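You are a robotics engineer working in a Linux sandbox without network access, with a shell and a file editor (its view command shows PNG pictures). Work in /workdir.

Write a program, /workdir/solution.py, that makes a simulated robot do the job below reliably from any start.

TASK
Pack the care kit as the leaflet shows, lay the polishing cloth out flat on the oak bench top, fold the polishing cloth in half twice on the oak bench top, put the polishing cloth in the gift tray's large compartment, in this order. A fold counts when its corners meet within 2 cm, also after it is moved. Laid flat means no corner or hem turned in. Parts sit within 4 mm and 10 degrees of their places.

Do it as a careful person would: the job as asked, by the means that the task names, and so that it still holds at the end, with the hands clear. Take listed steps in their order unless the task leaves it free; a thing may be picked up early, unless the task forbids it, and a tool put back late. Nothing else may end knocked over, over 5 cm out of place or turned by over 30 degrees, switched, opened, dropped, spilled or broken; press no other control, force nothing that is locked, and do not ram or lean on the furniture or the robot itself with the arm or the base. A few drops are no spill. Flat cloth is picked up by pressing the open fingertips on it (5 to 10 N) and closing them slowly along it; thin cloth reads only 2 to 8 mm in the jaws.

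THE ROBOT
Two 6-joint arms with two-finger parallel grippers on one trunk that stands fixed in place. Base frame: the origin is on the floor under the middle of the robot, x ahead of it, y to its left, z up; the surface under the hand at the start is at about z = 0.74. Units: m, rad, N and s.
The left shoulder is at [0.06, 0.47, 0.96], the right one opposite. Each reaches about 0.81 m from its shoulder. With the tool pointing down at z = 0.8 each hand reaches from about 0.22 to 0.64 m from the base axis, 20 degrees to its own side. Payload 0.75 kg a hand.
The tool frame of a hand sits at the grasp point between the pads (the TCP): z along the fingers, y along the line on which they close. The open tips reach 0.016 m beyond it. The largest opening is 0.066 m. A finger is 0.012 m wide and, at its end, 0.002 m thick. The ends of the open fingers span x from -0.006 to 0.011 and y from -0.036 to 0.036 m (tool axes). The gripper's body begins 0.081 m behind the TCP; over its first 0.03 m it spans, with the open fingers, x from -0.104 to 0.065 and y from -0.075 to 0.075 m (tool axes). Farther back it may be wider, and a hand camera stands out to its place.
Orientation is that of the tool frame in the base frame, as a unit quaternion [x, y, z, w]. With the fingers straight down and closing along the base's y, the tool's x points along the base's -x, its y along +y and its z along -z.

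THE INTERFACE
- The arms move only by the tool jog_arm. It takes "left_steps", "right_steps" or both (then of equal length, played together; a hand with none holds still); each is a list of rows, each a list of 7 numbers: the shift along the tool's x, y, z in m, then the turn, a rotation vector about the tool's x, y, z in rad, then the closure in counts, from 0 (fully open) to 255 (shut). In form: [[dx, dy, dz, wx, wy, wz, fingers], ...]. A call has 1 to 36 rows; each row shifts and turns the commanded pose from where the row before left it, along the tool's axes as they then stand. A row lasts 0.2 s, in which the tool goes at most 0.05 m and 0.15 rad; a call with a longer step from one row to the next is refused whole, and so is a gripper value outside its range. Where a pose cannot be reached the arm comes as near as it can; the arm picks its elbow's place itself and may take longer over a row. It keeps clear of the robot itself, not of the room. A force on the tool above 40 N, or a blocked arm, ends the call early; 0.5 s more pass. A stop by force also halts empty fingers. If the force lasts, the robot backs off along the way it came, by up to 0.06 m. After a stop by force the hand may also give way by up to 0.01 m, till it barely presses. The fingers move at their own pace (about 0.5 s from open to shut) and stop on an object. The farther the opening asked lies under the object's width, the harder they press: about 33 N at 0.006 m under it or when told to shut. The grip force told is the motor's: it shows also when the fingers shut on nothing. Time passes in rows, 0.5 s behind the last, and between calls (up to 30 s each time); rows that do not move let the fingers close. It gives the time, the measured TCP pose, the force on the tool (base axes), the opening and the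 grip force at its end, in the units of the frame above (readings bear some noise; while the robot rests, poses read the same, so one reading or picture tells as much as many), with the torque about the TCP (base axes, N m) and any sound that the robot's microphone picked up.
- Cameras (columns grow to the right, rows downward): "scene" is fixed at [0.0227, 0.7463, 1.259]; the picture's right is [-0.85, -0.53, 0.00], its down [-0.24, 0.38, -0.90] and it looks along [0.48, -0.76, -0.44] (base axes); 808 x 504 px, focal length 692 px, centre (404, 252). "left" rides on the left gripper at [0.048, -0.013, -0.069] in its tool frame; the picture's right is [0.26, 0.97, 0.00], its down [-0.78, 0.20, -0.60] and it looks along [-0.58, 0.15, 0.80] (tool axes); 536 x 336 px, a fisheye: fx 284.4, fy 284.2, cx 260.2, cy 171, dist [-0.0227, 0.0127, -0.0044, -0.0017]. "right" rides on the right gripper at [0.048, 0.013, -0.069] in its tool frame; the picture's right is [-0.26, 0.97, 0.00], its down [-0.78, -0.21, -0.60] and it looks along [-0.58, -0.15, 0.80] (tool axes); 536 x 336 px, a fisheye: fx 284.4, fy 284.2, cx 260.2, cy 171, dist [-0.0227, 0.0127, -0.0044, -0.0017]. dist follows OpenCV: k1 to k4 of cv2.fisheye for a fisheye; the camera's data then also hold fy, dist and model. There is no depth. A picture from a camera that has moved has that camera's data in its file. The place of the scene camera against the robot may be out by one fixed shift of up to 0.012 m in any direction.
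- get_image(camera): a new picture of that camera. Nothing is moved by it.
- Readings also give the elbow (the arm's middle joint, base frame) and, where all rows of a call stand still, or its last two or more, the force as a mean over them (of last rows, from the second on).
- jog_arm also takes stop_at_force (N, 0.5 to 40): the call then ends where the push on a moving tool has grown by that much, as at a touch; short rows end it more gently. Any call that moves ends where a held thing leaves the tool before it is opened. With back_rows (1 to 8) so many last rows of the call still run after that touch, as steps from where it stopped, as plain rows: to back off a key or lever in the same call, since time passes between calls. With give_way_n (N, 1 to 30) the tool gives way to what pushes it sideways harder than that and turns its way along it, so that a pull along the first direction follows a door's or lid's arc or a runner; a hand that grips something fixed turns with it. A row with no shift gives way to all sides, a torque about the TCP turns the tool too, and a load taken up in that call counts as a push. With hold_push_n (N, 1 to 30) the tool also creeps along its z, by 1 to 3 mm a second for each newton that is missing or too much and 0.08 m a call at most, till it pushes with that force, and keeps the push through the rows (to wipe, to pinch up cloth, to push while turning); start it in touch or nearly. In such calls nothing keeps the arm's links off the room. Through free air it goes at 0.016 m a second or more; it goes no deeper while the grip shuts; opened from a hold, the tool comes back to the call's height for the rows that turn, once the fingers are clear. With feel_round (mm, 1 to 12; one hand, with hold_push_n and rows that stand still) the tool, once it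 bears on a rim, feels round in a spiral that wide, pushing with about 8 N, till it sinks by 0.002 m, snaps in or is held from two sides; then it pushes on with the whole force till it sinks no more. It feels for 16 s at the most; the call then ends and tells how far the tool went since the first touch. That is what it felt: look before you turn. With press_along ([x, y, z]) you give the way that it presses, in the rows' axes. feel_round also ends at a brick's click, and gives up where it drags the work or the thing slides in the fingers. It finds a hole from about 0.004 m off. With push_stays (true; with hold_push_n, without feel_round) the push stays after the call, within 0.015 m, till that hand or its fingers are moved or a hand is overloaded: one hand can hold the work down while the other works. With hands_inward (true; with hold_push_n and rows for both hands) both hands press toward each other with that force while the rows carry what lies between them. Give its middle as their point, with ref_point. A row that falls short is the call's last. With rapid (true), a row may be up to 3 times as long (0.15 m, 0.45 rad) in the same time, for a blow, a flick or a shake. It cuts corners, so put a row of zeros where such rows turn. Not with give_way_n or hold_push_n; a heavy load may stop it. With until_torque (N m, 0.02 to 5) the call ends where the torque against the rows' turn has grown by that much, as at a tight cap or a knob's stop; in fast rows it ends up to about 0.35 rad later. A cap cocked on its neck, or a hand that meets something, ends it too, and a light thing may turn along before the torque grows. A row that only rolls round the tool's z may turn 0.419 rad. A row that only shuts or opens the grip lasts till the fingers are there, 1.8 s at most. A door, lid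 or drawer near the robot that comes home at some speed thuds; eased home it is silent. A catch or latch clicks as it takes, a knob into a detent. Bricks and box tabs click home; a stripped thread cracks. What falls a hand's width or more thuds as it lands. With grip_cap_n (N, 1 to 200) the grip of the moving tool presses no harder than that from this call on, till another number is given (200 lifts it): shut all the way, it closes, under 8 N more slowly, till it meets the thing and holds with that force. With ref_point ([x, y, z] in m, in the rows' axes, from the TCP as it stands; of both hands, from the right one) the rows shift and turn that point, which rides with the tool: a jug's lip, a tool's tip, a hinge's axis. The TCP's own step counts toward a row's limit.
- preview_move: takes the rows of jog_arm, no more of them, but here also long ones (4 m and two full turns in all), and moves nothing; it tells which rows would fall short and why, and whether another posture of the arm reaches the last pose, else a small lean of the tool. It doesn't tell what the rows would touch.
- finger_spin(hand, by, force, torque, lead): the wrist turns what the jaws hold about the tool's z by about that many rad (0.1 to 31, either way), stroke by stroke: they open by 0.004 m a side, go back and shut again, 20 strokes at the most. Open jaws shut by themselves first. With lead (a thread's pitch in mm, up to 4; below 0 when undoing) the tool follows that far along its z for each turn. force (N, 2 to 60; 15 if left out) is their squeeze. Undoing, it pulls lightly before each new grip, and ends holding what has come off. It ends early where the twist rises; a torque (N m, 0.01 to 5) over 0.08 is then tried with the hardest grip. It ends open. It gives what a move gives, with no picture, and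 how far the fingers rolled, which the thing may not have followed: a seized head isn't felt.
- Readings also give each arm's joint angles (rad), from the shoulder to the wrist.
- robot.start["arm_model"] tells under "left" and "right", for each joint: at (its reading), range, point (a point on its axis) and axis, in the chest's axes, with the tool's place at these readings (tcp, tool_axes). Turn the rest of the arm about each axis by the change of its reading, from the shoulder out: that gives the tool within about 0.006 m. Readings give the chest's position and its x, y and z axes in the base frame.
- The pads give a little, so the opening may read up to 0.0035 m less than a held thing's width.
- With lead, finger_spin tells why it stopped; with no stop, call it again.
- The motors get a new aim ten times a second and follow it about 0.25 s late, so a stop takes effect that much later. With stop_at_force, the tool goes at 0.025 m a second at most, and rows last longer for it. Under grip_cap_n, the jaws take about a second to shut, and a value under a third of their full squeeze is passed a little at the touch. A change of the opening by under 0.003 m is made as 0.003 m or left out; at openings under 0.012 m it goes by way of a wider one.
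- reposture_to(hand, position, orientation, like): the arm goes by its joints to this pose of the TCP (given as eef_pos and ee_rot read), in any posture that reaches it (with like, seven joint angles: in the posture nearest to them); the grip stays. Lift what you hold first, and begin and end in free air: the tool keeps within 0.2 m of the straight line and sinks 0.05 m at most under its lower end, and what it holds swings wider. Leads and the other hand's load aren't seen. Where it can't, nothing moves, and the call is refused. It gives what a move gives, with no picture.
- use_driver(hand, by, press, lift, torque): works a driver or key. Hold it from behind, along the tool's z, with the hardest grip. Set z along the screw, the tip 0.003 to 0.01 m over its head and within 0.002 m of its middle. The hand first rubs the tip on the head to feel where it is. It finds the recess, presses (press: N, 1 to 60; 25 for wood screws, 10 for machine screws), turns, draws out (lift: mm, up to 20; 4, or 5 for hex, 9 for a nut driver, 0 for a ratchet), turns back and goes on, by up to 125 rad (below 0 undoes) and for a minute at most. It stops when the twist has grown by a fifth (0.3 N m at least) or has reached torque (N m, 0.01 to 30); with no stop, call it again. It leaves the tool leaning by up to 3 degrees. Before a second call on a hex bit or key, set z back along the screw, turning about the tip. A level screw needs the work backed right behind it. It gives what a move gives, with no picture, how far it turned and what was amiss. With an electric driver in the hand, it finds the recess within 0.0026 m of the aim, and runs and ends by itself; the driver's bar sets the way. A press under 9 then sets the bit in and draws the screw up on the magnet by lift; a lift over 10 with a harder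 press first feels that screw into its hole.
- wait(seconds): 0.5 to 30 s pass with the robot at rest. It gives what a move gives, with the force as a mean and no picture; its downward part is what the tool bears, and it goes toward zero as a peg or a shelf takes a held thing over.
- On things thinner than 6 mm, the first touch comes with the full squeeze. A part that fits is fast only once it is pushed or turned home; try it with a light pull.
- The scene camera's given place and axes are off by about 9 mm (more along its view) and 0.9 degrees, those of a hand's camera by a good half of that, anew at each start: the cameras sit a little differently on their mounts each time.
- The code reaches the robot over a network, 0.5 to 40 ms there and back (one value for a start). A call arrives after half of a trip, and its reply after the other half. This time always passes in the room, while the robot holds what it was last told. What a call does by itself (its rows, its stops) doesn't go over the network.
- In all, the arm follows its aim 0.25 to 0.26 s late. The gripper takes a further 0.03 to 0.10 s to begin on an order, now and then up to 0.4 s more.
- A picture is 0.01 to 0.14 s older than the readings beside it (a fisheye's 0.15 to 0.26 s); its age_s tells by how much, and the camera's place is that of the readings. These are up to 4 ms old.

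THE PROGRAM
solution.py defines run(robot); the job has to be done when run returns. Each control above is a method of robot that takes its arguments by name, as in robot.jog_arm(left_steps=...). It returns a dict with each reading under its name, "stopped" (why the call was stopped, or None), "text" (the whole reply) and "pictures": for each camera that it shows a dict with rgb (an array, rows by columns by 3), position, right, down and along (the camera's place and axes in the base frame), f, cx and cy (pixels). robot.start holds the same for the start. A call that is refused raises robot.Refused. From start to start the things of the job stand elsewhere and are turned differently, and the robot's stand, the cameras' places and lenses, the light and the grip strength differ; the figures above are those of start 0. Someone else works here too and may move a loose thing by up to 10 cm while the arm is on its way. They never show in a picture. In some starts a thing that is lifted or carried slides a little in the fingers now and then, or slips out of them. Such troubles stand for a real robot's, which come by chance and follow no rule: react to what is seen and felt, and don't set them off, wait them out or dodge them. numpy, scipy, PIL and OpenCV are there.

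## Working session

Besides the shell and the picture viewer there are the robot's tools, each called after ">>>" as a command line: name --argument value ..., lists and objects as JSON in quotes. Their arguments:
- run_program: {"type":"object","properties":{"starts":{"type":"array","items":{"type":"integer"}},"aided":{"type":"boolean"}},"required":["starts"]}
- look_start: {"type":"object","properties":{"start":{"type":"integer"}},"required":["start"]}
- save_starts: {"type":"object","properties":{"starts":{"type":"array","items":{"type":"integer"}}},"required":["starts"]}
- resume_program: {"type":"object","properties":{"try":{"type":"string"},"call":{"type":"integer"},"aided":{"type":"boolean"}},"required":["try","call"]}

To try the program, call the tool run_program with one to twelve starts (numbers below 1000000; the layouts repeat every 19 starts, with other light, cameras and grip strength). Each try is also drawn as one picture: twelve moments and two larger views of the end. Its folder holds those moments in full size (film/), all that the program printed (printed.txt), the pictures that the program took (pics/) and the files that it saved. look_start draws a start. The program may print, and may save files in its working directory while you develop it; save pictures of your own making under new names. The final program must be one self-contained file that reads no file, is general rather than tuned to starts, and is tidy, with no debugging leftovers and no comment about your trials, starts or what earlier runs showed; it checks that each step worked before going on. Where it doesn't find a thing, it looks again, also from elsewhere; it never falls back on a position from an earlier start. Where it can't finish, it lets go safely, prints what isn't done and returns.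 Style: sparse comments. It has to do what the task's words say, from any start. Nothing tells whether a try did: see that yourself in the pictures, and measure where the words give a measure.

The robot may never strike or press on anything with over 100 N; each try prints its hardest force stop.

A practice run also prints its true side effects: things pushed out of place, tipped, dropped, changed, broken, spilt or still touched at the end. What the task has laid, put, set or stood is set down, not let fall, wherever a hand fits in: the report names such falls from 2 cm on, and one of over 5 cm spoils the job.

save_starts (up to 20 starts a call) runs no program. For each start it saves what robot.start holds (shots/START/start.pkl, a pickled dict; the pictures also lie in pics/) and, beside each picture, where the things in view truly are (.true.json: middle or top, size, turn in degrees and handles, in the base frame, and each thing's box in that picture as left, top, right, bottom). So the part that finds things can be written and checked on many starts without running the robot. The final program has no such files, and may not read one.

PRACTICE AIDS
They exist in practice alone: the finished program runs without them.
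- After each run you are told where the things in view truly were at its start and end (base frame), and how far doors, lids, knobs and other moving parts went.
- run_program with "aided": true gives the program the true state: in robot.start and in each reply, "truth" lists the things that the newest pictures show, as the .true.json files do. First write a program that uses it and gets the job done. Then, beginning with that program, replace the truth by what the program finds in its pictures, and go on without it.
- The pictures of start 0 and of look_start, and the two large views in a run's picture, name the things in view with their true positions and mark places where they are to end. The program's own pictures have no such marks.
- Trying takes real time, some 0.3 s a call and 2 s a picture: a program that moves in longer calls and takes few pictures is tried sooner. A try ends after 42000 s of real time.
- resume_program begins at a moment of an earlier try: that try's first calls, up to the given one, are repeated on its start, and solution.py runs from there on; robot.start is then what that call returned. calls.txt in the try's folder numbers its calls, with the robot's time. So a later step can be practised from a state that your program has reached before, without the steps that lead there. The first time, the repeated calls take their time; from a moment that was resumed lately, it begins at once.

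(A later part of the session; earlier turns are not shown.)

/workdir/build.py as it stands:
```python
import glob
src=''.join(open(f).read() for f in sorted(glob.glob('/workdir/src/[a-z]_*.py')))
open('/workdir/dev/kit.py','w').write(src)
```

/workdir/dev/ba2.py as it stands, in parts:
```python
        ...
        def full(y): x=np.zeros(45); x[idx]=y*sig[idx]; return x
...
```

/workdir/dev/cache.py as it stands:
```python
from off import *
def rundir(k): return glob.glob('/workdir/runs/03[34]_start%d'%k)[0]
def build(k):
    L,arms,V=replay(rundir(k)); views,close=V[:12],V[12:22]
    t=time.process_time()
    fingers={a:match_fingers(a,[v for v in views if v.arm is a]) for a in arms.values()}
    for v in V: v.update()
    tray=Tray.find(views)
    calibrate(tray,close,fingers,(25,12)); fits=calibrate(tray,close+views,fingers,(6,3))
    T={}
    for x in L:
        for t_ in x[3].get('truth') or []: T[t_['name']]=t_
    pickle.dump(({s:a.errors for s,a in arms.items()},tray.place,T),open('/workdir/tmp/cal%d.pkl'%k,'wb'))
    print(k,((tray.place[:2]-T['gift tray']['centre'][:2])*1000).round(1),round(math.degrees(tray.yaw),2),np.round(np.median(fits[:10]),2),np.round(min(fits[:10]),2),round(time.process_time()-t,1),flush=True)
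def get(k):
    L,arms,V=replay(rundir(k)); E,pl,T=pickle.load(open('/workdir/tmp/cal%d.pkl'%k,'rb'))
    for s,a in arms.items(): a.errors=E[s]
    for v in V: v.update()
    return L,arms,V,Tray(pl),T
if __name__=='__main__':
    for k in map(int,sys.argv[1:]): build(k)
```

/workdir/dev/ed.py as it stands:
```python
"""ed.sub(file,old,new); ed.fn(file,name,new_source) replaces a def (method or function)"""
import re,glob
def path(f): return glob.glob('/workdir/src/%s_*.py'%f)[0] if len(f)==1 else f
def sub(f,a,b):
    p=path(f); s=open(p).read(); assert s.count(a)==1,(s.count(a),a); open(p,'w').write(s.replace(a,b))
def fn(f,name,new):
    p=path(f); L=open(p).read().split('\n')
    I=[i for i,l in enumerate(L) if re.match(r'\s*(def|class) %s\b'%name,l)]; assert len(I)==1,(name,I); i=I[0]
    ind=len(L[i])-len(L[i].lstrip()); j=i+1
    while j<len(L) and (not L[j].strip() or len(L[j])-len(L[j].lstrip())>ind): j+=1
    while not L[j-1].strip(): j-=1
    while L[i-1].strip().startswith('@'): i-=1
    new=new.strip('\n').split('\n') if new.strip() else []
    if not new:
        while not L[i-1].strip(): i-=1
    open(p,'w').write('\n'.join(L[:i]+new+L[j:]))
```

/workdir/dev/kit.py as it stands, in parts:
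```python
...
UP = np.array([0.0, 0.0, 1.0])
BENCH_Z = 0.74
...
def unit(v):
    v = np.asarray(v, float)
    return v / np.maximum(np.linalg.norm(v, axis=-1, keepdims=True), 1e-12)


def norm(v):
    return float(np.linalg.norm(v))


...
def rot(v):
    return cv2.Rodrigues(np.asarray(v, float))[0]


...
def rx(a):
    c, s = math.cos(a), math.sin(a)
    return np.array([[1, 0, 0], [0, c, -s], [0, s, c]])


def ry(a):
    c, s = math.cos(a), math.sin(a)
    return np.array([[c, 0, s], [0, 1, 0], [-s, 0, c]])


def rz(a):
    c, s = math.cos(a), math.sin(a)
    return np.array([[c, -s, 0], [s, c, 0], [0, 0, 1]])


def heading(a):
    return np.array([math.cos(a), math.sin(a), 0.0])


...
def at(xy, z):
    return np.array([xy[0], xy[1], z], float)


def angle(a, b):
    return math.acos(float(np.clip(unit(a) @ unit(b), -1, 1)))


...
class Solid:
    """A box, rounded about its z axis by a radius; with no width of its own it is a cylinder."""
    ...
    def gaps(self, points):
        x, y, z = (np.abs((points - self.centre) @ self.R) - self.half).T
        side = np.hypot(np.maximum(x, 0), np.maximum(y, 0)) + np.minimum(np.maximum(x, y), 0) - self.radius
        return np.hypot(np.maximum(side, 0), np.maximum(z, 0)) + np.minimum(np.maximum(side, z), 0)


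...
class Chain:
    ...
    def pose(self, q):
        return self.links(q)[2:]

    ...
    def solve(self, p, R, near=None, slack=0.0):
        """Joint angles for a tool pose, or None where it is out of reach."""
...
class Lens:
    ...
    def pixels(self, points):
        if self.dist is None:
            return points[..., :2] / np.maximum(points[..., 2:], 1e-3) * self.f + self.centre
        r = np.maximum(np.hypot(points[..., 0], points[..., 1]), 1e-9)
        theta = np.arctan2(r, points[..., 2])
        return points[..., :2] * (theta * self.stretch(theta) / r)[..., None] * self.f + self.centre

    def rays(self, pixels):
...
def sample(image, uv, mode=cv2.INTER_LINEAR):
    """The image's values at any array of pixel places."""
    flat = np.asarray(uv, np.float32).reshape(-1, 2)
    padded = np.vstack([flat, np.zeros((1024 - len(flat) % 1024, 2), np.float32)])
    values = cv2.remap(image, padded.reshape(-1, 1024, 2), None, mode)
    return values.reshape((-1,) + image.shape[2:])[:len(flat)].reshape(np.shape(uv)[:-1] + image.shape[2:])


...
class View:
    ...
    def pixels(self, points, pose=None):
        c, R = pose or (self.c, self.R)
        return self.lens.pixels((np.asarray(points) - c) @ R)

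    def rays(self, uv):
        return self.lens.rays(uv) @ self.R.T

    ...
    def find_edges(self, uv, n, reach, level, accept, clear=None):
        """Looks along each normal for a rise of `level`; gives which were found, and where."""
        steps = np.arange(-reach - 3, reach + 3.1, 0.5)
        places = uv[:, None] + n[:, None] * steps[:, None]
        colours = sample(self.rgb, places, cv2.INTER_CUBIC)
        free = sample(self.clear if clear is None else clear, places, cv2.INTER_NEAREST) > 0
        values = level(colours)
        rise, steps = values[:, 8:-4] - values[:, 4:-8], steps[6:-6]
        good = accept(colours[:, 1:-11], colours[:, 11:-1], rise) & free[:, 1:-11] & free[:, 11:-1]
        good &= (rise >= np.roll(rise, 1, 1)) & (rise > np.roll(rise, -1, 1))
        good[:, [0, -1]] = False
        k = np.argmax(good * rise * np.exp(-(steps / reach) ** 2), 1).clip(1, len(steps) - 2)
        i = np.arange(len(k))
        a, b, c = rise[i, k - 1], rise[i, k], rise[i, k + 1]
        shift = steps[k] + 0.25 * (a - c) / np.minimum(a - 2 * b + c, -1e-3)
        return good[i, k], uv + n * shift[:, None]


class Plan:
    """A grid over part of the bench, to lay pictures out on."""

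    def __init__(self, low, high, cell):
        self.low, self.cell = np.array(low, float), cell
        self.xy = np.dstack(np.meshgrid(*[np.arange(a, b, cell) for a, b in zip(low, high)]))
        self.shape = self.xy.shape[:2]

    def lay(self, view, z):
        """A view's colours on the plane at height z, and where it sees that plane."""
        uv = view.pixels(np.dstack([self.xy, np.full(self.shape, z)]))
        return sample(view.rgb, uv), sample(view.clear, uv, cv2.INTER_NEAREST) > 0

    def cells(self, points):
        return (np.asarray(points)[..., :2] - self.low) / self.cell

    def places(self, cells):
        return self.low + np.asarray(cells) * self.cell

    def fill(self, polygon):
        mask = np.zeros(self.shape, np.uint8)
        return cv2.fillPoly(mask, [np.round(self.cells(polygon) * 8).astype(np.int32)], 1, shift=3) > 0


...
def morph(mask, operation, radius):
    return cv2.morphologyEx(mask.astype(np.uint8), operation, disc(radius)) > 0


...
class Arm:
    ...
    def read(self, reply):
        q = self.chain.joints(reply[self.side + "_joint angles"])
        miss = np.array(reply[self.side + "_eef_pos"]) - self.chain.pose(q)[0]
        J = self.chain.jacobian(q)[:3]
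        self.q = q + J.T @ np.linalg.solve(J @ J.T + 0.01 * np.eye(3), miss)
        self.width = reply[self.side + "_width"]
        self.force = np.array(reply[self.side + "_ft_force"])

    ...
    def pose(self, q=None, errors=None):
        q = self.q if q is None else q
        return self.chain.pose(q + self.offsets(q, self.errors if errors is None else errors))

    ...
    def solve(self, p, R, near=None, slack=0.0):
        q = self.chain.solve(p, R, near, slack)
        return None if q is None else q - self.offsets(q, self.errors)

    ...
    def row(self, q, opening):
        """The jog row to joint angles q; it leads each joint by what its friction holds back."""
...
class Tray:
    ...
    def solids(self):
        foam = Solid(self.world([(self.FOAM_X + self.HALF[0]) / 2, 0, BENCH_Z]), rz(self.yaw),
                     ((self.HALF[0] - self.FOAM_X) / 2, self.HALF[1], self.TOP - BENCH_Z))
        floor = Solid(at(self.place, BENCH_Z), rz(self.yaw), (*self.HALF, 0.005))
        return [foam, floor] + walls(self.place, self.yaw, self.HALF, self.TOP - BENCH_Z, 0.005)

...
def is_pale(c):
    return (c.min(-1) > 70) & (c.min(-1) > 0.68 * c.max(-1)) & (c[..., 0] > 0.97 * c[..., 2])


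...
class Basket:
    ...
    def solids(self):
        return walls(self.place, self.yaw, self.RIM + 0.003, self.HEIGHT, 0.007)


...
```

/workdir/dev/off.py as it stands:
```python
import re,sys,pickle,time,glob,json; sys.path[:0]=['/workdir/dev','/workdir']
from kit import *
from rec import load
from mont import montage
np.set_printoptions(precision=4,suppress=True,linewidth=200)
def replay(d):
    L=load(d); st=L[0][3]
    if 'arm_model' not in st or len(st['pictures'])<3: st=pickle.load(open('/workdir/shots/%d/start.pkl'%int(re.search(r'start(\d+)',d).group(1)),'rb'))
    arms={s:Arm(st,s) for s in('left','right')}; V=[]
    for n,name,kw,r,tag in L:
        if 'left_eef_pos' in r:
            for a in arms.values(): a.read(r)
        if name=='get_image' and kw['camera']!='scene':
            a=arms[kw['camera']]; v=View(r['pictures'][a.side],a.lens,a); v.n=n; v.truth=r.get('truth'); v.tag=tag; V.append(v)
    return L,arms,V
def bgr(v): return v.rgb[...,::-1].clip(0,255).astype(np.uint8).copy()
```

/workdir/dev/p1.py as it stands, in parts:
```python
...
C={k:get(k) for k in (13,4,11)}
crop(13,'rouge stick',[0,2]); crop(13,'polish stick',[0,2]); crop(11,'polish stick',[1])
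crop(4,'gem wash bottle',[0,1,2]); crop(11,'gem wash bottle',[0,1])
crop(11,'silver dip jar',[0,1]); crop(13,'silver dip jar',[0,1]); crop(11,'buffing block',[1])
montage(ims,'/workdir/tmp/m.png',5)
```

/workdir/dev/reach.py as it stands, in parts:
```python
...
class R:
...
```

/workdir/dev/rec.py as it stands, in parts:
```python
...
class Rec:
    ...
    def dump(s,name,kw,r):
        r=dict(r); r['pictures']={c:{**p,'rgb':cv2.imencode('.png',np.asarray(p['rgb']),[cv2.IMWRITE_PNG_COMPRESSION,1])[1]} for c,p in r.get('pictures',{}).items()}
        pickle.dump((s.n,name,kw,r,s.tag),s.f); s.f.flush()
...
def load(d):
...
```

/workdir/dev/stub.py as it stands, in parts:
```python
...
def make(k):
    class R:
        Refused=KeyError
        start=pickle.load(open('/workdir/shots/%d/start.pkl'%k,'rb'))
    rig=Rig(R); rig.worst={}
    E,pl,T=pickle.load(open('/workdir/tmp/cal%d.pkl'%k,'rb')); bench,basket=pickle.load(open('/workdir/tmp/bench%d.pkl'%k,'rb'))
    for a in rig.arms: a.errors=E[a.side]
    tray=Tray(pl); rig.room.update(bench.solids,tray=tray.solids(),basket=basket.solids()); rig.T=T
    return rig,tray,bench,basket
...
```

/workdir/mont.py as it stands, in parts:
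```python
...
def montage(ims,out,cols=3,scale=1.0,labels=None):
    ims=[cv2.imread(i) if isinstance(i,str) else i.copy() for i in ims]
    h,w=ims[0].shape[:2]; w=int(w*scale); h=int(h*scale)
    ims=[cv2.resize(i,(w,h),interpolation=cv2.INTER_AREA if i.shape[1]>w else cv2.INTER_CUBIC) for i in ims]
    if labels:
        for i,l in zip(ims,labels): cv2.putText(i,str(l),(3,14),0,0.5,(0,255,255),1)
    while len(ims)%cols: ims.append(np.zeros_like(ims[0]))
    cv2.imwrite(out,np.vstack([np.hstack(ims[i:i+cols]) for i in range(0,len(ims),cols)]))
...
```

View /workdir/tmp/m.png

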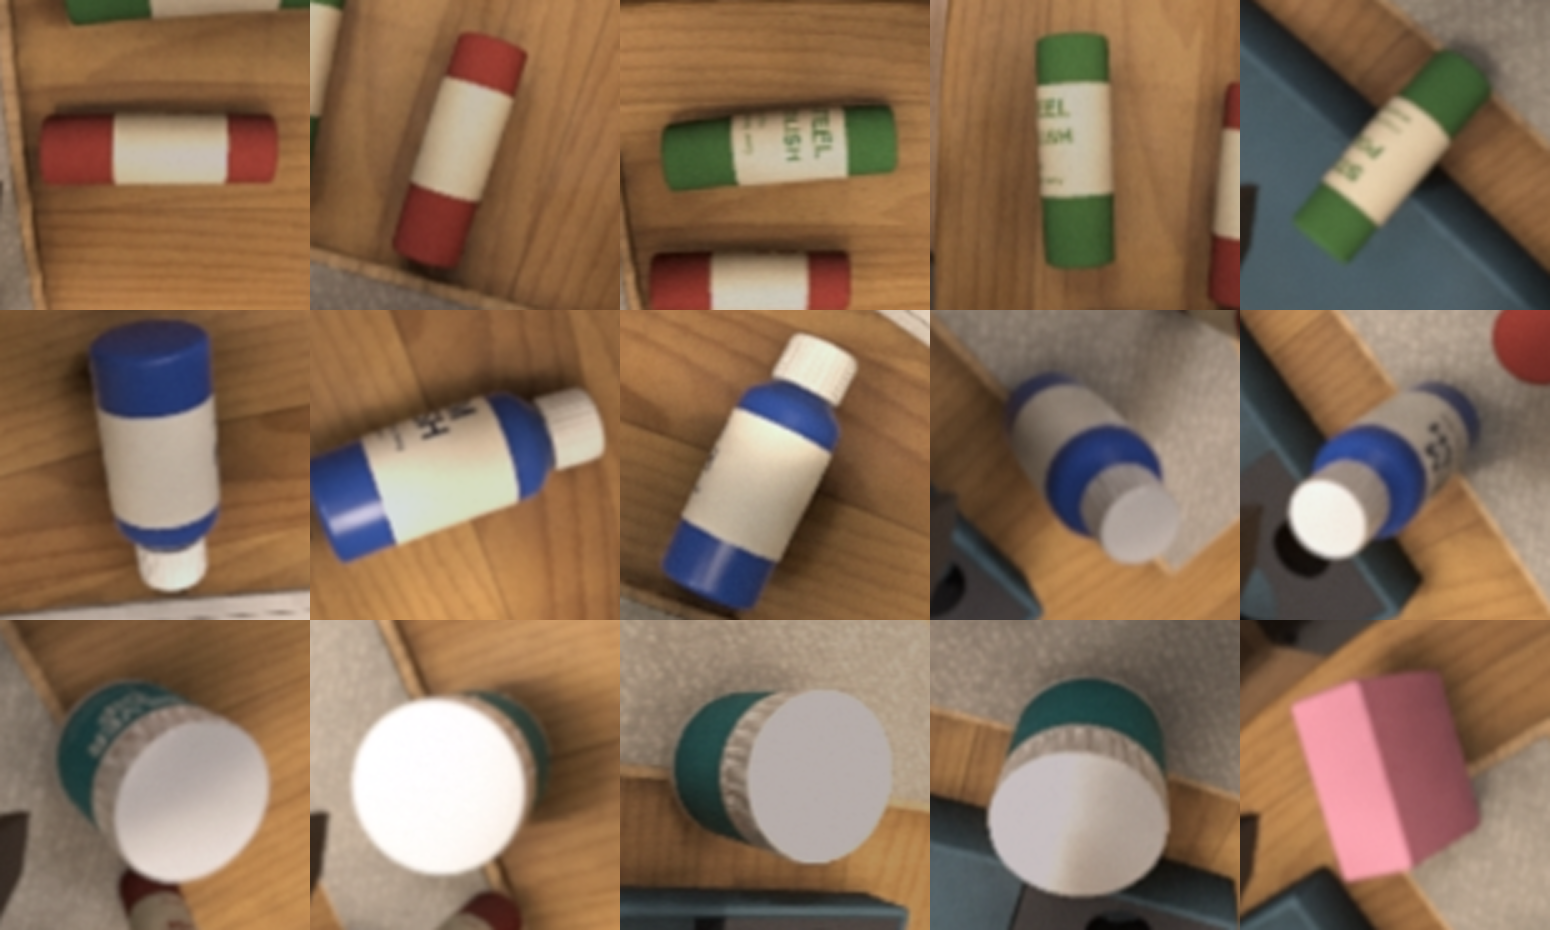

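```bash
cd /workdir && cat > src/h_parts.py <<'E'


class Shape:
    """A part's form, as samples of the edges between its facets; z runs from its foot to its top.

    A sample holds its place, the edge's direction, the way out of its facet, and the normals of that
    facet and of the next; `painted` tells which of the two have the part's own hue.
    """

    def __init__(self, hue, samples, half, radius=0.0):
        self.hue, self.half, self.radius = np.array(hue), np.array(half), radius
        self.samples = np.array([s[:5] for s in samples], float).transpose(1, 0, 2)
        self.painted = np.array([s[5:] for s in samples], bool).T

    @classmethod
    def turned(cls, hue, profile):
        """A round part from rows of height, radius (both in mm) and whether the band below has the hue."""
        points = np.array([(0, 0, 0)] + [(r, 0, z) for z, r, _ in profile]) / 1000
        points[:, 2] -= points[-1, 2] / 2
        runs, painted, y = unit(np.diff(points, axis=0)), [row[2] for row in profile], heading(math.pi / 2)
        normals, samples, step = np.cross(y, runs), [], math.pi / 18
        for i, (run, normal) in enumerate(zip(runs, normals)):
            places = np.linspace(points[i], points[i + 1], int((points[i + 1] - points[i])[2] / 0.0025) + 1)[1:-1]
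            for s in (-1, 1):
                samples += [(p, run, s * y, rz(-s * step / 2) @ normal, rz(s * step / 2) @ normal, painted[i], painted[i])
                            for p in places]
                if 0 <= i + s < len(runs):
                    samples.append((points[i + (s > 0)], y, s * run, normal, normals[i + s], painted[i], painted[i + s]))
        samples = [(*np.array(s[:5]) @ rz(k * step).T, *s[5:]) for k in range(36) for s in samples]
        return cls(hue, samples, (0, 0, points[-1, 2]), points[:, 0].max())

    @classmethod
    def box(cls, hue, half):
        samples = []
        for a, b in itertools.permutations(np.vstack([np.eye(3), -np.eye(3)]), 2):
            run = np.cross(a, b)
            shares = np.linspace(-1, 1, int(abs(run @ half) / 0.0012))[1:-1]
            samples += [((a + b + t * run) * half, run, b, a, b, 1, 1) for t in shares]
        return cls(hue, samples, half)

    def has_hue(self, c):
        ratios = (c[..., ::2] + 4) / np.maximum(c[..., 1:2] + 4, 1)
        return ((ratios > self.hue[:, 0]) & (ratios < self.hue[:, 1])).all(-1) & (c.max(-1) > 24)

    def attitudes(self):
        """Orientations spread over all that look different."""
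        if self.radius:
            return [rz(yaw) @ ry(tilt) for tilt in np.linspace(0, math.pi, 9)
                    for yaw in np.linspace(0, 2 * math.pi, int(16 * math.sin(tilt)) + 1, endpoint=False)]
        return [rz(yaw) @ turn(tilt) @ rest for yaw in np.arange(8) * math.pi / 8 for tilt in (-0.8, 0, 0.8)
                for turn, rest in ((rx, np.eye(3)), (ry, rx(math.pi / 2)), (ry, ry(math.pi / 2)))]


STICK = [(0, 10, 1), (19.5, 10, 1), (50.5, 10, 0), (64, 10, 1), (64, 0, 1)]
SHAPES = {
    "polish stick": Shape.turned(((0.3, 0.88), (0.3, 0.76)), STICK),
    "buffing block": Shape.box(((1.25, 2.1), (0.95, 1.4)), (0.025, 0.011, 0.023)),
    "gem wash bottle": Shape.turned(((0.3, 1.05), (1.55, 4.0)), [
        (0, 15, 1), (18, 15, 1), (53, 15, 0), (59, 13.5, 1), (63, 10, 1), (76, 10, 0), (76, 0, 0)]),
    "silver dip jar": Shape.turned(((0.1, 0.72), (0.76, 1.08)), [
        (0, 21.5, 0), (6, 21.5, 0), (30, 21.5, 1), (36, 22, 0), (48, 22, 0), (48, 0, 0)]),
    "rouge stick": Shape.turned(((2.1, 5.0), (0.6, 1.25)), STICK)}


class Part:
    """One of the kit's parts at a pose."""

    def __init__(self, name, centre, R):
        self.name, self.shape, self.centre, self.R = name, SHAPES[name], np.array(centre, float), R

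    def moved(self, motion):
        return Part(self.name, self.centre + motion[:3], rot(motion[3:]) @ self.R)

    def solid(self):
        return Solid(self.centre, self.R, self.shape.half, self.shape.radius)

    def surface(self):
        return self.centre + self.shape.samples[0, ::7] @ self.R.T

    def edges(self, view):
        """Places, pixels and normals of the outline and the colour borders; which have the hue inside."""
        point, run, out, normal, other = self.shape.samples @ self.R.T
        sight, (painted, next_painted) = view.c - self.centre - point, self.shape.painted
        rim = (sight * other).sum(1) < 0
        k = ((sight * normal).sum(1) > 0) & (rim | painted & ~next_painted)
        out = np.where(rim[:, None], normal + other, out)
        return self.centre + point[k], *view.normals(self.centre + point[k], run[k], out[k]), painted[k]

    def match(self, view, reach):
        points, uv, n, painted = self.edges(view)
        hue = self.shape.has_hue

        def accept(a, b, rise):
            return np.where(painted[:, None], hue(a) & ~hue(b) & (rise > 10), is_pale(a) & ~is_pale(b) & (rise > 30))
        good, uv = view.find_edges(uv, n, reach, lambda d: np.linalg.norm(d - 0.5 * d.mean(-1, keepdims=True), axis=-1), accept)
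        return points[good], uv[good], n[good]

    def fitted(self, views, reaches=(10, 5, 3), spread=(0.01,) * 3 + (0.3,) * 3):
        part = self
        for reach in reaches:
            part = part.moved(fit_motion(views, [part.match(v, reach) for v in views], part.centre, spread, reach / 5))
        return part

    def support(self, views, screens=()):
        """The share of the part's edges that the views bear out, and how many were in sight."""
        found = expected = 0
        for view in views:
            points, uv, n = self.match(view, 3)
            found += (view.sees(points, screens) & (np.abs(((view.pixels(points) - uv) * n).sum(1)) < 1.5)).sum()
            expected += view.sees(self.edges(view)[0], screens).sum()
        return found / max(expected, 1), expected

    @classmethod
    def spot(cls, name, views, decoys):
        """The place where most views agree on the part's hue, away from other things that have it."""
        plan, best = Plan((0.15, -0.6), (0.85, 0.75), 0.005), (0.3, None)
        masks = [np.where(v.clear, SHAPES[name].has_hue(v.rgb) + 1, 0).astype(np.uint8) for v in views]
        for z in BENCH_Z + np.arange(0.01, 0.075, 0.01):
            points = np.dstack([plan.xy, np.full(plan.shape, z)])
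            votes = np.array([sample(m, v.pixels(points), cv2.INTER_NEAREST) for m, v in zip(masks, views)])
            score = cv2.blur((votes == 2).sum(0) / ((votes > 0).sum(0) + 2), (3, 3))
            for solid in decoys:
                score[solid.gaps(points.reshape(-1, 3)).reshape(plan.shape) < 0.02] = 0
            best = max(best, (score.max(), tuple(points.reshape(-1, 3)[score.argmax()])), key=lambda b: b[0])
        return best[1] and np.array(best[1])

    @classmethod
    def find(cls, name, views, near, screens=()):
        """The pose near a place that best explains the views, or None."""
        blobs = {}
        for view in sorted(views, key=lambda v: norm(v.c - near)):
            around = view.lens.grid @ (unit(near - view.c) @ view.R) > math.cos(0.065 / norm(near - view.c))
            mask = morph(SHAPES[name].has_hue(view.rgb) & around & (view.clear > 0), cv2.MORPH_OPEN, 1)
            if mask.sum() > 40 and view.sees(near + 0.02 * np.vstack([np.eye(3), -np.eye(3)])).all() and len(blobs) < 6:
                x, y, w, h = cv2.boundingRect(mask.astype(np.uint8))
                off = cv2.distanceTransform((~morph(mask, cv2.MORPH_GRADIENT, 1)).astype(np.uint8), cv2.DIST_L2, 3)
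                blobs[view] = view.rays([x + w / 2, y + h / 2]), np.minimum(off, 8)
        if len(blobs) < 2:
            return None

        def placed(R):
            part, across = cls(name, near, R), [np.eye(3) - np.outer(ray, ray) for ray, _ in blobs.values()]
            for _ in range(2):
                outlines = [uv[painted] for _, uv, _, painted in map(part.edges, blobs)]
                shifts = [(ray - v.rays((uv.min(0) + uv.max(0)) / 2)) * norm(part.centre - v.c) if len(uv) else 0 * ray
                          for (v, (ray, _)), uv in zip(blobs.items(), outlines)]
                part.centre += np.linalg.lstsq(np.vstack(across), np.concatenate(shifts), rcond=0.05)[0]
            misses = [sample(blobs[v][1], uv[painted]) for v in blobs for _, uv, _, painted in [part.edges(v)]]
            return np.concatenate(misses + [[8.0]]).mean(), part
        guesses = sorted(map(placed, SHAPES[name].attitudes()), key=lambda guess: guess[0])[:6]
        part = max((p.fitted(blobs, (10, 8, 5, 3)) for _, p in guesses), key=lambda p: p.support(blobs, screens)[0])
        twin = cls(name, part.centre, part.R @ ry(math.pi if part.shape.radius else math.pi / 2)).fitted(blobs)
        part = max(part, twin, key=lambda p: p.support(blobs, screens)[0])
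        return part if part.support(blobs, screens)[0] > 0.4 else None
E
python3 - <<'E'
import sys; sys.path[:0]=['/workdir/dev']
from ed import *
fn('b','sees','''
    def sees(self, points, screens=()):
        """Which points are in the picture, and hidden neither by the fingers nor by the given solids."""
        seen = sample(self.clear, self.pixels(points), cv2.INTER_NEAREST) > 0
        if screens:
            sight = points[:, None] + unit(self.c - points)[:, None] * np.geomspace(0.003, 0.12, 24)[:, None]
            for solid in screens:
                seen &= solid.gaps(sight.reshape(-1, 3)).reshape(sight.shape[:2]).min(1) > 0
        return seen
''')
sub('b','''Looks along each normal for a rise of `level`; gives''','''Looks along each normal for a change of colour that `level` rates highly; gives''')
sub('b','''        values = level(colours)
        rise, steps = values[:, 8:-4] - values[:, 4:-8], steps[6:-6]''','''        rise, steps = level(colours[:, 8:-4] - colours[:, 4:-8]), steps[6:-6]''')
sub('b','''class Plan:''','''def fit_motion(views, matches, about, spread, scale):
    """The shift and the turn about a place that best bring model points onto the edges found for them."""
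    slopes, misses = [], []
    for view, (points, uv, n) in zip(views, matches):
        here = view.pixels(points)
        slope = np.column_stack([((view.pixels(points + step) - here) * n).sum(1) / 1e-4 for step in 1e-4 * np.eye(3)])
        slopes.append(np.hstack([slope, np.cross(points - about, slope)]) * spread)
        misses.append(((uv - here) * n).sum(1))
    J, r, x = np.vstack(slopes), np.concatenate(misses), np.zeros(6)
    for widen in (4, 3, 2, 1.5, 1, 1, 1):
        weighted = J.T / ((widen * scale) ** 2 + (r - J @ x) ** 2)
        x = np.linalg.solve(weighted @ J + np.eye(6), weighted @ r)
    return x * spread


class Plan:''')
E
python3 build.py
cat > dev/p2.py <<'E'
from cache import *
def taxis(t): return rz(math.radians(t['yaw']))@np.array([0,0,1.])
for k in map(int,sys.argv[1:]):
    L,arms,V,tray,T=get(k); bench,basket=pickle.load(open('/workdir/tmp/bench%d.pkl'%k,'rb'))
    off=at(tray.place[:2]-T['gift tray']['centre'][:2],0); s='%2d'%k; out={}
    t0=time.process_time()
    for n in SHAPES:
        c=np.array(T[n]['centre'])+off
        near=Part.spot(n,V[:22],bench.solids['leaflet']+bench.solids['clutter'])
        if near is None or norm(near-c)>.04: s+=' |%s SPOT %s'%(n[:3],near); near=c
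        s+=' |'+n[:3]
        for j,vs in enumerate((V[:22],[v for v in V[22:] if v.tag==n])):
            p=Part.find(n,vs,near,tray.solids()); out[n,j]=p
            s+=' NONE' if p is None else ' %.1f/%d/%d'%(norm(p.centre-c)*1000,round(math.degrees(angle(p.R[:,2]*(np.sign(p.R[2,2]) if n[0]=='b' else 1),UP))-T[n]['tilt']),p.support(vs if j else V[12:22],tray.solids())[0]*100)
    print(s,'%.0fs'%(time.process_time()-t0),flush=True); pickle.dump({a:p and (p.centre,p.R) for a,p in out.items()},open('/workdir/tmp/parts%d.pkl'%k,'wb'))
E
cd dev; export OMP_NUM_THREADS=1 OPENBLAS_NUM_THREADS=1; (python3 p2.py 0 1 2 3 4 5 6 7 8 9 > ../tmp/a.txt 2>&1 &  python3 p2.py 10 11 12 13 14 15 16 17 18 > ../tmp/b.txt 2>&1; wait); cat ../tmp/a.txt ../tmp/b.txt
```

```text
 0 |pol 1.4/1/55 2.1/0/52 |buf 1.8/4/83 4.9/2/78 |gem 2.3/-3/51 5.7/-2/53 |sil SPOT [0.57  0.535 0.8  ] |sil 4.0/8/53 2.8/2/36 |rou 1.8/1/63 2.0/1/64 10s
 1 |pol 3.4/2/59 3.1/1/67 |buf 4.4/1/70 3.8/1/89 |gem NONE 3.2/1/40 |sil 4.5/5/55 4.3/3/42 |rou 3.6/2/62 2.3/1/67 9s
 2 |pol 0.6/1/53 2.3/-2/68 |buf 2.0/88/64 1.9/1/87 |gem NONE NONE |sil SPOT [0.57 0.53 0.81] |sil 3.4/7/42 NONE |rou 2.4/2/61 2.0/1/62 9s
 3 |pol 1.4/-2/66 2.9/-2/74 |buf 7.8/-3/66 0.7/-2/84 |gem NONE NONE |sil 1.4/6/53 NONE |rou 1.3/1/63 2.7/2/61 9s
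 4 |pol 2.7/2/47 3.2/-1/78 |buf 2.1/1/92 2.1/3/88 |gem NONE 3.8/-1/50 |sil SPOT [0.55  0.535 0.81 ] |sil 3.9/7/51 NONE |rou 2.3/2/60 1.5/1/65 9s
 5 |pol 1.7/2/50 2.9/-2/74 |buf 2.3/3/85 2.6/2/72 |gem NONE NONE |sil SPOT [0.565 0.525 0.81 ] |sil 0.6/5/44 NONE |rou 2.1/3/53 NONE 8s
 6 |pol 1.4/-2/53 1.2/-2/83 |buf 2.2/0/93 2.4/0/86 |gem NONE 3.3/0/44 |sil SPOT [0.515 0.53  0.81 ] |sil 3.5/6/48 NONE |rou 15.0/35/32 1.8/1/67 10s
 7 |pol 1.7/-2/62 2.9/-2/84 |buf 2.2/1/92 2.0/3/91 |gem NONE 3.5/1/40 |sil SPOT [0.56 0.52 0.81] |sil 3.3/6/49 NONE |rou 2.1/1/53 3.5/2/61 10s
 8 |pol 2.3/2/60 0.8/1/60 |buf 1.9/5/54 1.8/1/85 |gem NONE NONE |sil SPOT [0.56 0.53 0.81] |sil 3.3/6/48 NONE |rou 2.0/0/58 3.8/2/72 10s
 9 |pol 3.0/2/56 2.1/-1/74 |buf 8.9/-2/73 2.3/-5/83 |gem NONE 2.8/1/41 |sil SPOT [0.55 0.53 0.81] |sil 2.2/6/58 NONE |rou 2.6/2/63 1.3/1/58 9s
10 |pol 1.1/-3/57 0.7/-2/76 |buf 1.5/1/75 1.8/2/77 |gem NONE NONE |sil SPOT [0.565 0.525 0.81 ] |sil NONE NONE |rou 1.1/1/47 1.2/-2/77 9s
11 |pol 1.3/-2/58 1.8/-2/80 |buf 1.6/-2/65 2.5/-2/78 |gem NONE NONE |sil SPOT [0.56 0.53 0.81] |sil 2.6/4/57 NONE |rou 2.5/3/57 1.8/2/57 9s
12 |pol 8.0/19/37 2.4/2/58 |buf 3.6/-1/79 2.4/-1/82 |gem NONE 5.1/-1/56 |sil SPOT [0.56  0.535 0.81 ] |sil 2.9/6/49 NONE |rou 1.9/-2/56 3.2/-2/77 9s
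13 |pol 2.7/2/54 2.9/-2/74 |buf 1.3/2/80 2.4/2/72 |gem NONE NONE |sil SPOT [0.555 0.53  0.81 ] |sil NONE NONE |rou 2.2/2/58 2.5/-2/76 9s
14 |pol 3.1/1/55 3.1/2/62 |buf 4.0/2/88 3.3/3/78 |gem 5.2/-6/54 6.4/-1/51 |sil SPOT [0.505 0.53  0.81 ] |sil NONE NONE |rou 3.1/2/54 2.7/1/54 9s
15 |pol 1.8/1/65 2.2/2/58 |buf 3.5/0/52 1.7/-3/84 |gem NONE NONE |sil SPOT [0.565 0.535 0.81 ] |sil 3.2/5/61 2.2/1/42 |rou 2.3/3/59 2.2/1/65 9s
16 |pol 0.6/2/56 1.0/0/85 |buf 1.8/87/85 2.6/1/82 |gem NONE 1.5/0/40 |sil SPOT [0.57 0.53 0.8 ] |sil 2.9/7/57 NONE |rou 1.0/3/68 0.2/-1/80 10s
17 |pol 2.0/-2/62 1.8/-2/85 |buf 2.3/2/84 3.0/1/90 |gem NONE NONE |sil SPOT [0.57  0.525 0.81 ] |sil 2.4/6/59 NONE |rou 2.3/2/61 1.7/2/62 10s
18 |pol 19.5/46/50 0.7/2/59 |buf 2.1/-2/87 0.8/-5/80 |gem NONE NONE |sil SPOT [0.56  0.535 0.81 ] |sil NONE NONE |rou 2.8/2/62 1.0/-1/78 9s
```

```bash
cd /workdir && cat > dev/p3.py <<'E'
from cache import *
def overlay(v,p,r=62,size=310):
    uv0=v.pixels(p.centre); s=size/(2*r)
    im=cv2.resize(cv2.getRectSubPix(bgr(v),(2*r,2*r),tuple(map(float,uv0))),(size,size),interpolation=cv2.INTER_CUBIC)
    f=lambda u:tuple(np.round(((u-uv0)*s+size/2-.5)).astype(int).tolist())
    for u in p.edges(v)[1]: cv2.circle(im,f(u),1,(0,255,255),-1)
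    for u in p.match(v,3)[1]: cv2.circle(im,f(u),1,(255,0,255),-1)
    return im
if __name__=='__main__':
    D=[]
    for k in range(19):
        L,arms,V,tray,T=get(k); P=pickle.load(open('/workdir/tmp/parts%d.pkl'%k,'rb')); off=at(tray.place[:2]-T['gift tray']['centre'][:2],0)
        for n in SHAPES:
            vs=[v for v in V[22:] if v.tag==n]; c=np.array(T[n]['centre'])+off
            g=P[n,1] or ((c,np.eye(3)) if T[n]['tilt']==0 else P[n,0])
            if g is None: continue
            vs+=sorted([v for v in V[12:22] if v.sees(c+.04*np.vstack([np.eye(3),-np.eye(3)])).all()],key=lambda v:norm(v.c-c))[:2]
            W=[]
            for v in vs:
                w=copy.copy(v); w.rgb=v.rgb.clip(0,255).round().astype(np.uint8); w.arm=None; w.truth=None; w.lens=copy.copy(v.lens); w.lens.grid=None; W.append(w)
            D.append((k,n,g,W,c,T[n]))
    pickle.dump(D,open('/workdir/tmp/pdata.pkl','wb'))
E
cat > dev/p4.py <<'E'
from p3 import *
D=pickle.load(open('/workdir/tmp/pdata.pkl','rb')); ims=[]
for n in SHAPES:
    cols=[]
    for k,m,g,W,c,t in D:
        if m!=n: continue
        for v in W: v.rgb=v.rgb.astype(np.float32)
        p=Part(n,*g).fitted(W)
        for v in W[:3]:
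            q=p.fitted([v],(4,3),(.003,)*3+(.02,)*3)
            pts,uv,nn,pa=q.edges(v); ok=pa&v.sees(pts)
            cc=sample(v.rgb,(uv-3*nn)[ok]); cols.append(cc)
        if (n[0],k) in (('g',4),('g',11),('s',11),('s',13),('r',13)): ims+=[overlay(v,p) for v in (W[0],W[2],W[-1])]
    c=np.vstack(cols); ra=(c[:,::2]+4)/(c[:,1:2]+4); print(n,SHAPES[n].has_hue(c).mean().round(2),np.percentile(ra,[1,5,25,50,75,90,95,99],axis=0).T.round(2).tolist(),np.percentile(c.max(1),[1,5,50]).round())
montage(ims,'/workdir/tmp/m.png',5)
E
cd dev; python3 p3.py && python3 p4.py
```

```text
polish stick 0.86 [[0.66, 0.68, 0.7, 0.71, 0.76, 1.09, 1.21, 1.39], [0.45, 0.52, 0.55, 0.56, 0.58, 0.64, 0.73, 0.85]] [27. 42. 87.]
buffing block 0.99 [[1.31, 1.42, 1.55, 1.59, 1.71, 1.76, 1.79, 1.95], [0.92, 1.0, 1.04, 1.06, 1.08, 1.1, 1.11, 1.13]] [ 78.  95. 186.]
gem wash bottle 0.39 [[0.63, 0.67, 0.77, 1.03, 1.1, 1.22, 1.31, 1.39], [0.67, 0.82, 0.95, 1.14, 1.79, 1.9, 1.94, 2.01]] [ 52.  63. 114.]
silver dip jar 0.46 [[0.45, 0.48, 0.6, 0.79, 1.07, 1.12, 1.16, 1.25], [0.72, 0.84, 0.89, 0.94, 0.97, 1.0, 1.01, 1.03]] [36. 44. 77.]
rouge stick 0.82 [[1.13, 1.22, 2.29, 2.41, 2.48, 2.61, 2.73, 2.96], [0.62, 0.67, 0.78, 0.82, 0.84, 0.86, 0.88, 0.91]] [ 36.  52. 116.]
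```

View /workdir/tmp/m.png

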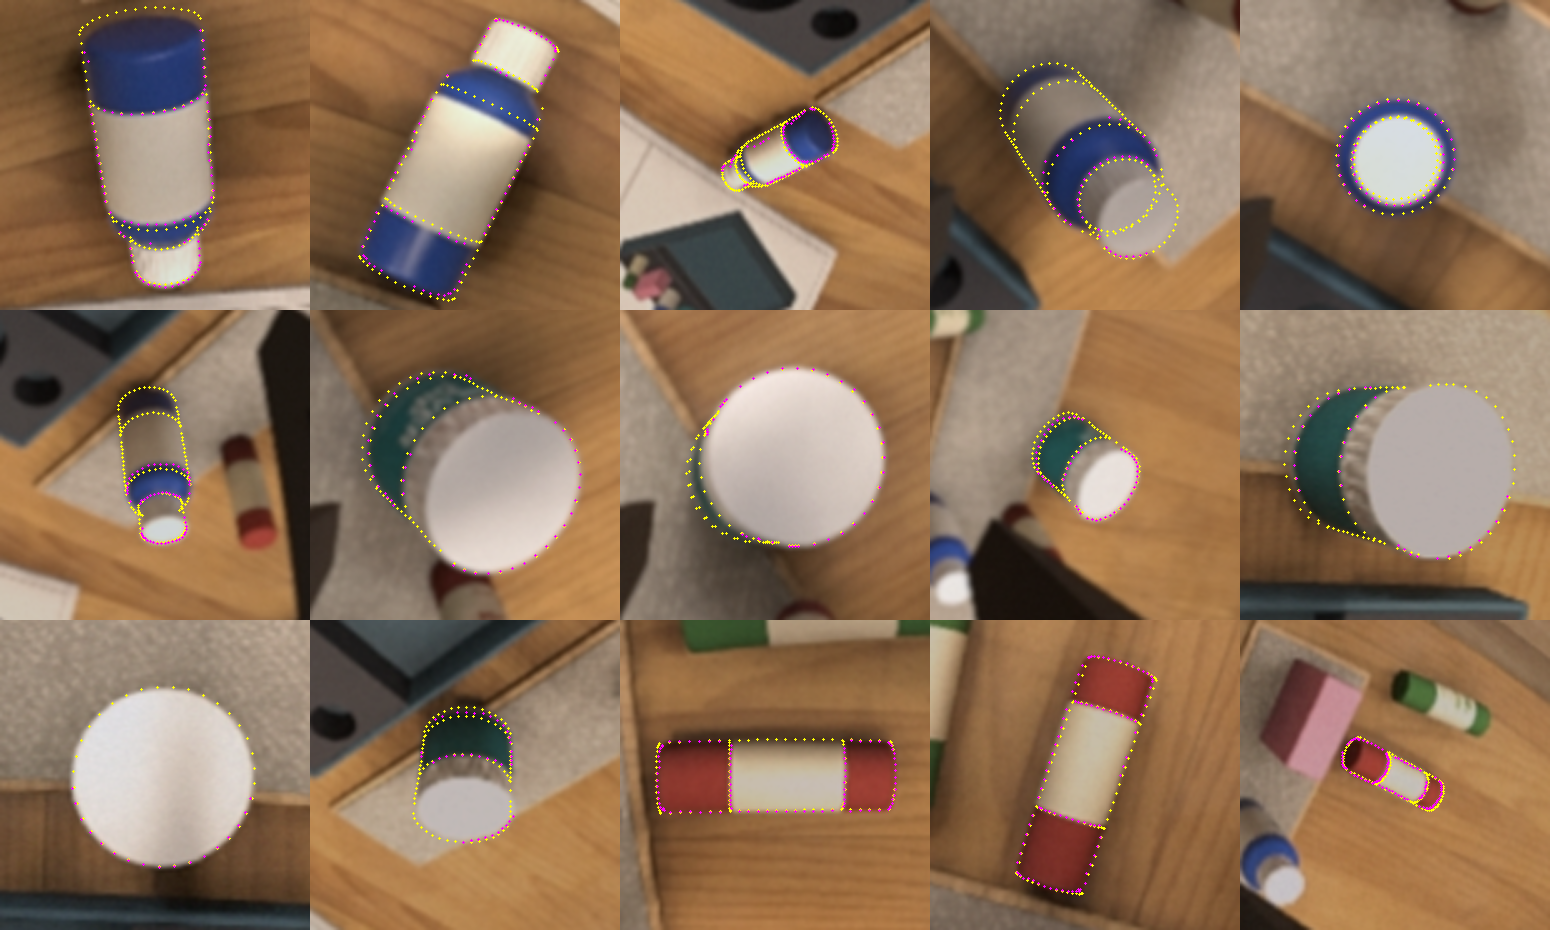

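```bash
cd /workdir && python3 - <<'E'
import sys; sys.path[:0]=['/workdir/dev']
from ed import *
sub('h','''    def __init__(self, hue, samples, half, radius=0.0):
        self.hue, self.half, self.radius = np.array(hue), np.array(half), radius
''','''    def __init__(self, hue, samples, half, profile=np.zeros((1, 3))):
        self.hue, self.half, self.profile, self.radius = np.array(hue), np.array(half), profile, profile[:, 0].max()
''')
sub('h','points[-1, 2]), points[:, 0].max())','points[-1, 2]), points)')
sub('h','''    def attitudes(self):''','''    def hides(self, points, eye):
        """Which points of the surface lie behind a wider band."""
        x, y, z = (points + unit(eye - points) * np.array([0.003, 0.007, 0.012, 0.018, 0.026])[:, None, None]).T
        return (np.hypot(x, y) < np.interp(z, self.profile[1:-1, 2], self.profile[1:-1, 0], 0, 0) - 0.0005).any(1)

    def attitudes(self):''')
fn('h','edges','''
    def edges(self, view):
        """Places, pixels and normals of the outline and the colour borders; which have the hue inside."""
        (point, run, out, normal, other), (painted, next_painted) = self.shape.samples, self.shape.painted
        eye = (view.c - self.centre) @ self.R
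        rim = ((eye - point) * other).sum(1) < 0
        k = np.flatnonzero((((eye - point) * normal).sum(1) > 0) & (rim | painted & ~next_painted))
        if self.shape.radius:
            k = k[~self.shape.hides(point[k], eye)]
        points, out = self.centre + point[k] @ self.R.T, np.where(rim[k, None], normal[k] + other[k], out[k])
        return points, *view.normals(points, run[k] @ self.R.T, out @ self.R.T), painted[k]
''')
fn('h','match','''
    def match(self, view, reach):
        """Model points with the pixels and normals of the edges found for them."""
        (points, uv, n, painted), hue = self.edges(view), self.shape.has_hue

        def accept(a, b, rise):
            return np.where(painted[:, None], hue(a) & (rise > 7), is_pale(a) & (rise > 12) & (reach < 7)) & ~hue(b)
        good, uv = view.find_edges(uv, n, reach, lambda d: np.linalg.norm(d - d.mean(-1, keepdims=True) / 2, axis=-1), accept)
        return points[good], uv[good], n[good]
''')
s=open('/workdir/src/h_parts.py').read()
a=s.index('STICK = ['); b=s.index('class Part:')
s=s[:a]+'''STICK = [(0, 9, 1), (1, 10, 1), (19.5, 10, 1), (50.5, 10, 0), (63, 10, 1), (64, 9, 1), (64, 0, 1)]
BOTTLE = [(0, 13.5, 1), (1.5, 15, 1), (16, 15, 1), (50, 15, 0), (56, 14.5, 1), (62, 9.8, 1), (75, 9.8, 0), (76, 9, 0), (76, 0, 0)]
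JAR = [(0, 20, 0), (1.5, 21.5, 0), (5, 21.5, 0), (32, 21.5, 1), (36, 22, 0), (47, 22, 0), (48, 21, 0), (48, 0, 0)]
SHAPES = {"polish stick": Shape.turned(((0.4, 0.92), (0.35, 0.72)), STICK),
          "buffing block": Shape.box(((1.28, 2.1), (0.92, 1.3)), (0.025, 0.011, 0.023)),
          "gem wash bottle": Shape.turned(((0.4, 1.15), (1.35, 3.0)), BOTTLE),
          "silver dip jar": Shape.turned(((0.2, 0.82), (0.74, 1.04)), JAR),
          "rouge stick": Shape.turned(((1.95, 4.0), (0.64, 1.0)), STICK)}


'''+s[b:]
open('/workdir/src/h_parts.py','w').write(s)
E
grep -n "is_pale" src/*.py; python3 build.py
cat > dev/p5.py <<'E'
from p3 import *
import kit
D=pickle.load(open('/workdir/tmp/pdata.pkl','rb'))
for d in D:
    for v in d[3]: v.rgb=v.rgb.astype(np.float32)
for n in SHAPES:
    rows=[];sup=[];err=[];til=[]
    for k,m,g,W,c,t in D:
        if m!=n: continue
        p=Part(n,*g).fitted(W); sup.append(p.support(W[:3])[0]); err.append(p.centre-c)
        if t['tilt']==0: til.append(p.R[:2,2]*np.sign(p.R[2,2]))
        for v in W[:3]:
            q=p.fitted([v],(4,3),(.003,.003,.00003)+(.0002,)*3)
            pts,uv,nn=q.match(v,4); loc=(pts-q.centre)@q.R
            res=((uv-v.pixels(pts))*nn).sum(1)
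            if not q.shape.radius:
                e=np.isclose(abs(loc),q.shape.half)*np.sign(loc)
                rows.append(np.column_stack([res]+[((v.pixels(pts+1e-3*q.R[:,i]*e[:,i:i+1])-v.pixels(pts))*nn).sum(1) for i in range(3)])); continue
            rad=unit(loc*[1,1,0])@q.R.T
            rows.append(np.column_stack([(loc[:,2]+q.shape.half[2])*1000,res,((v.pixels(pts+1e-3*q.R[:,2])-v.pixels(pts))*nn).sum(1),((v.pixels(pts+1e-3*rad)-v.pixels(pts))*nn).sum(1)]))
    r=np.vstack(rows); print(n,'sup',np.percentile(sup,[0,10,50]).round(2),'err',(np.median(err,0)*1000).round(1),(np.std(err,0)*1000).round(1),'tilt',np.degrees(np.median(til,0)).round(1),np.degrees(np.std(til,0)).round(1))
    if not SHAPES[n].radius: print(np.linalg.lstsq(r[:,1:],r[:,0],rcond=None)[0]); continue
    Z=(SHAPES[n].profile[1:-1,2]+SHAPES[n].half[2])*1000
    for i,z in enumerate(Z):
        k=abs(r[:,0]-z)<.01
        A=r[k,2:]; print('  z%.1f n%d dz,dr'%(z,k.sum()),np.linalg.solve(A.T@A+5*np.eye(2),A.T@r[k,1]).round(2),end='')
        if i+1<len(Z):
            k=(r[:,0]>z+.01)&(r[:,0]<Z[i+1]-.01)
            if k.any(): print('  side n%d dr %.2f'%(k.sum(),np.median(r[k,1]/r[k,3])),end='')
        print()
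E
cd dev; python3 p5.py
```

```text
src/f_survey.py:8:def is_pale(c):
src/h_parts.py:100:            return np.where(painted[:, None], hue(a) & (rise > 7), is_pale(a) & (rise > 12) & (reach < 7)) & ~hue(b)
polish stick sup [0.57 0.59 0.78] err [-0.8  0.6  0.9] [1.3 0.5 0.8] tilt [-0.1  0.7] [0.3 0.3]
  z0.0 n331 dz,dr [0.21 0.26]
  z1.0 n495 dz,dr [-0.14 -0.17]  side n446 dr 0.04
  z19.5 n524 dz,dr [0.44 0.2 ]  side n686 dr 0.04
  z50.5 n810 dz,dr [-0.17  0.  ]  side n324 dr -0.01
  z63.0 n628 dz,dr [ 0.07 -0.05]
  z64.0 n528 dz,dr [-0.1  -0.06]
buffing block sup [0.66 0.7  0.84] err [-1.5  0.7 -0.4] [1.4 0.8 1.4] tilt [-0.5  0.9] [0.6 0.9]
[-0.3002 -0.3279 -0.2649]
gem wash bottle sup [0.38 0.48 0.52] err [-0.7  1.1  2.1] [1.  1.  0.7] tilt [-0.2 -0. ] [0.5 0.4]
  z0.0 n194 dz,dr [0.47 0.25]
  z1.5 n126 dz,dr [ 0.1  -0.32]  side n128 dr -0.27
  z16.0 n275 dz,dr [0.06 0.08]  side n596 dr 0.13
  z50.0 n887 dz,dr [-0.57 -0.01]  side n95 dr 0.04
  z56.0 n336 dz,dr [-0.66  0.04]  side n30 dr -0.89
  z62.0 n707 dz,dr [-0.34 -0.01]  side n279 dr 0.24
  z75.0 n506 dz,dr [0.73 0.11]
  z76.0 n309 dz,dr [-0.28  0.89]
silver dip jar sup [0.47 0.51 0.62] err [-1.   0.9  1.7] [1.2 0.6 0.6] tilt [0.8 0.6] [0.5 0.6]
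  z0.0 n0 dz,dr [0. 0.]
  z1.5 n68 dz,dr [-2.57 -0.38]
  z5.0 n566 dz,dr [-0.18  0.28]  side n195 dr 0.50
  z32.0 n335 dz,dr [0.84 0.37]
  z36.0 n110 dz,dr [-0.41 -0.79]  side n246 dr -0.27
  z47.0 n1400 dz,dr [ 0.45 -0.07]
  z48.0 n8 dz,dr [0.16 0.14]
rouge stick sup [0.53 0.57 0.64] err [-0.7  0.7  1.3] [1.  0.5 1.2] tilt [-0.5  0.4] [0.5 0.4]
  z0.0 n214 dz,dr [0.26 0.36]
  z1.0 n512 dz,dr [-0.06 -0.21]  side n296 dr 0.03
  z19.5 n442 dz,dr [0.31 0.19]  side n253 dr 0.03
  z50.5 n701 dz,dr [-0.26 -0.06]  side n289 dr -0.02
  z63.0 n997 dz,dr [ 0.21 -0.14]
  z64.0 n255 dz,dr [-0.15 -0.  ]
```

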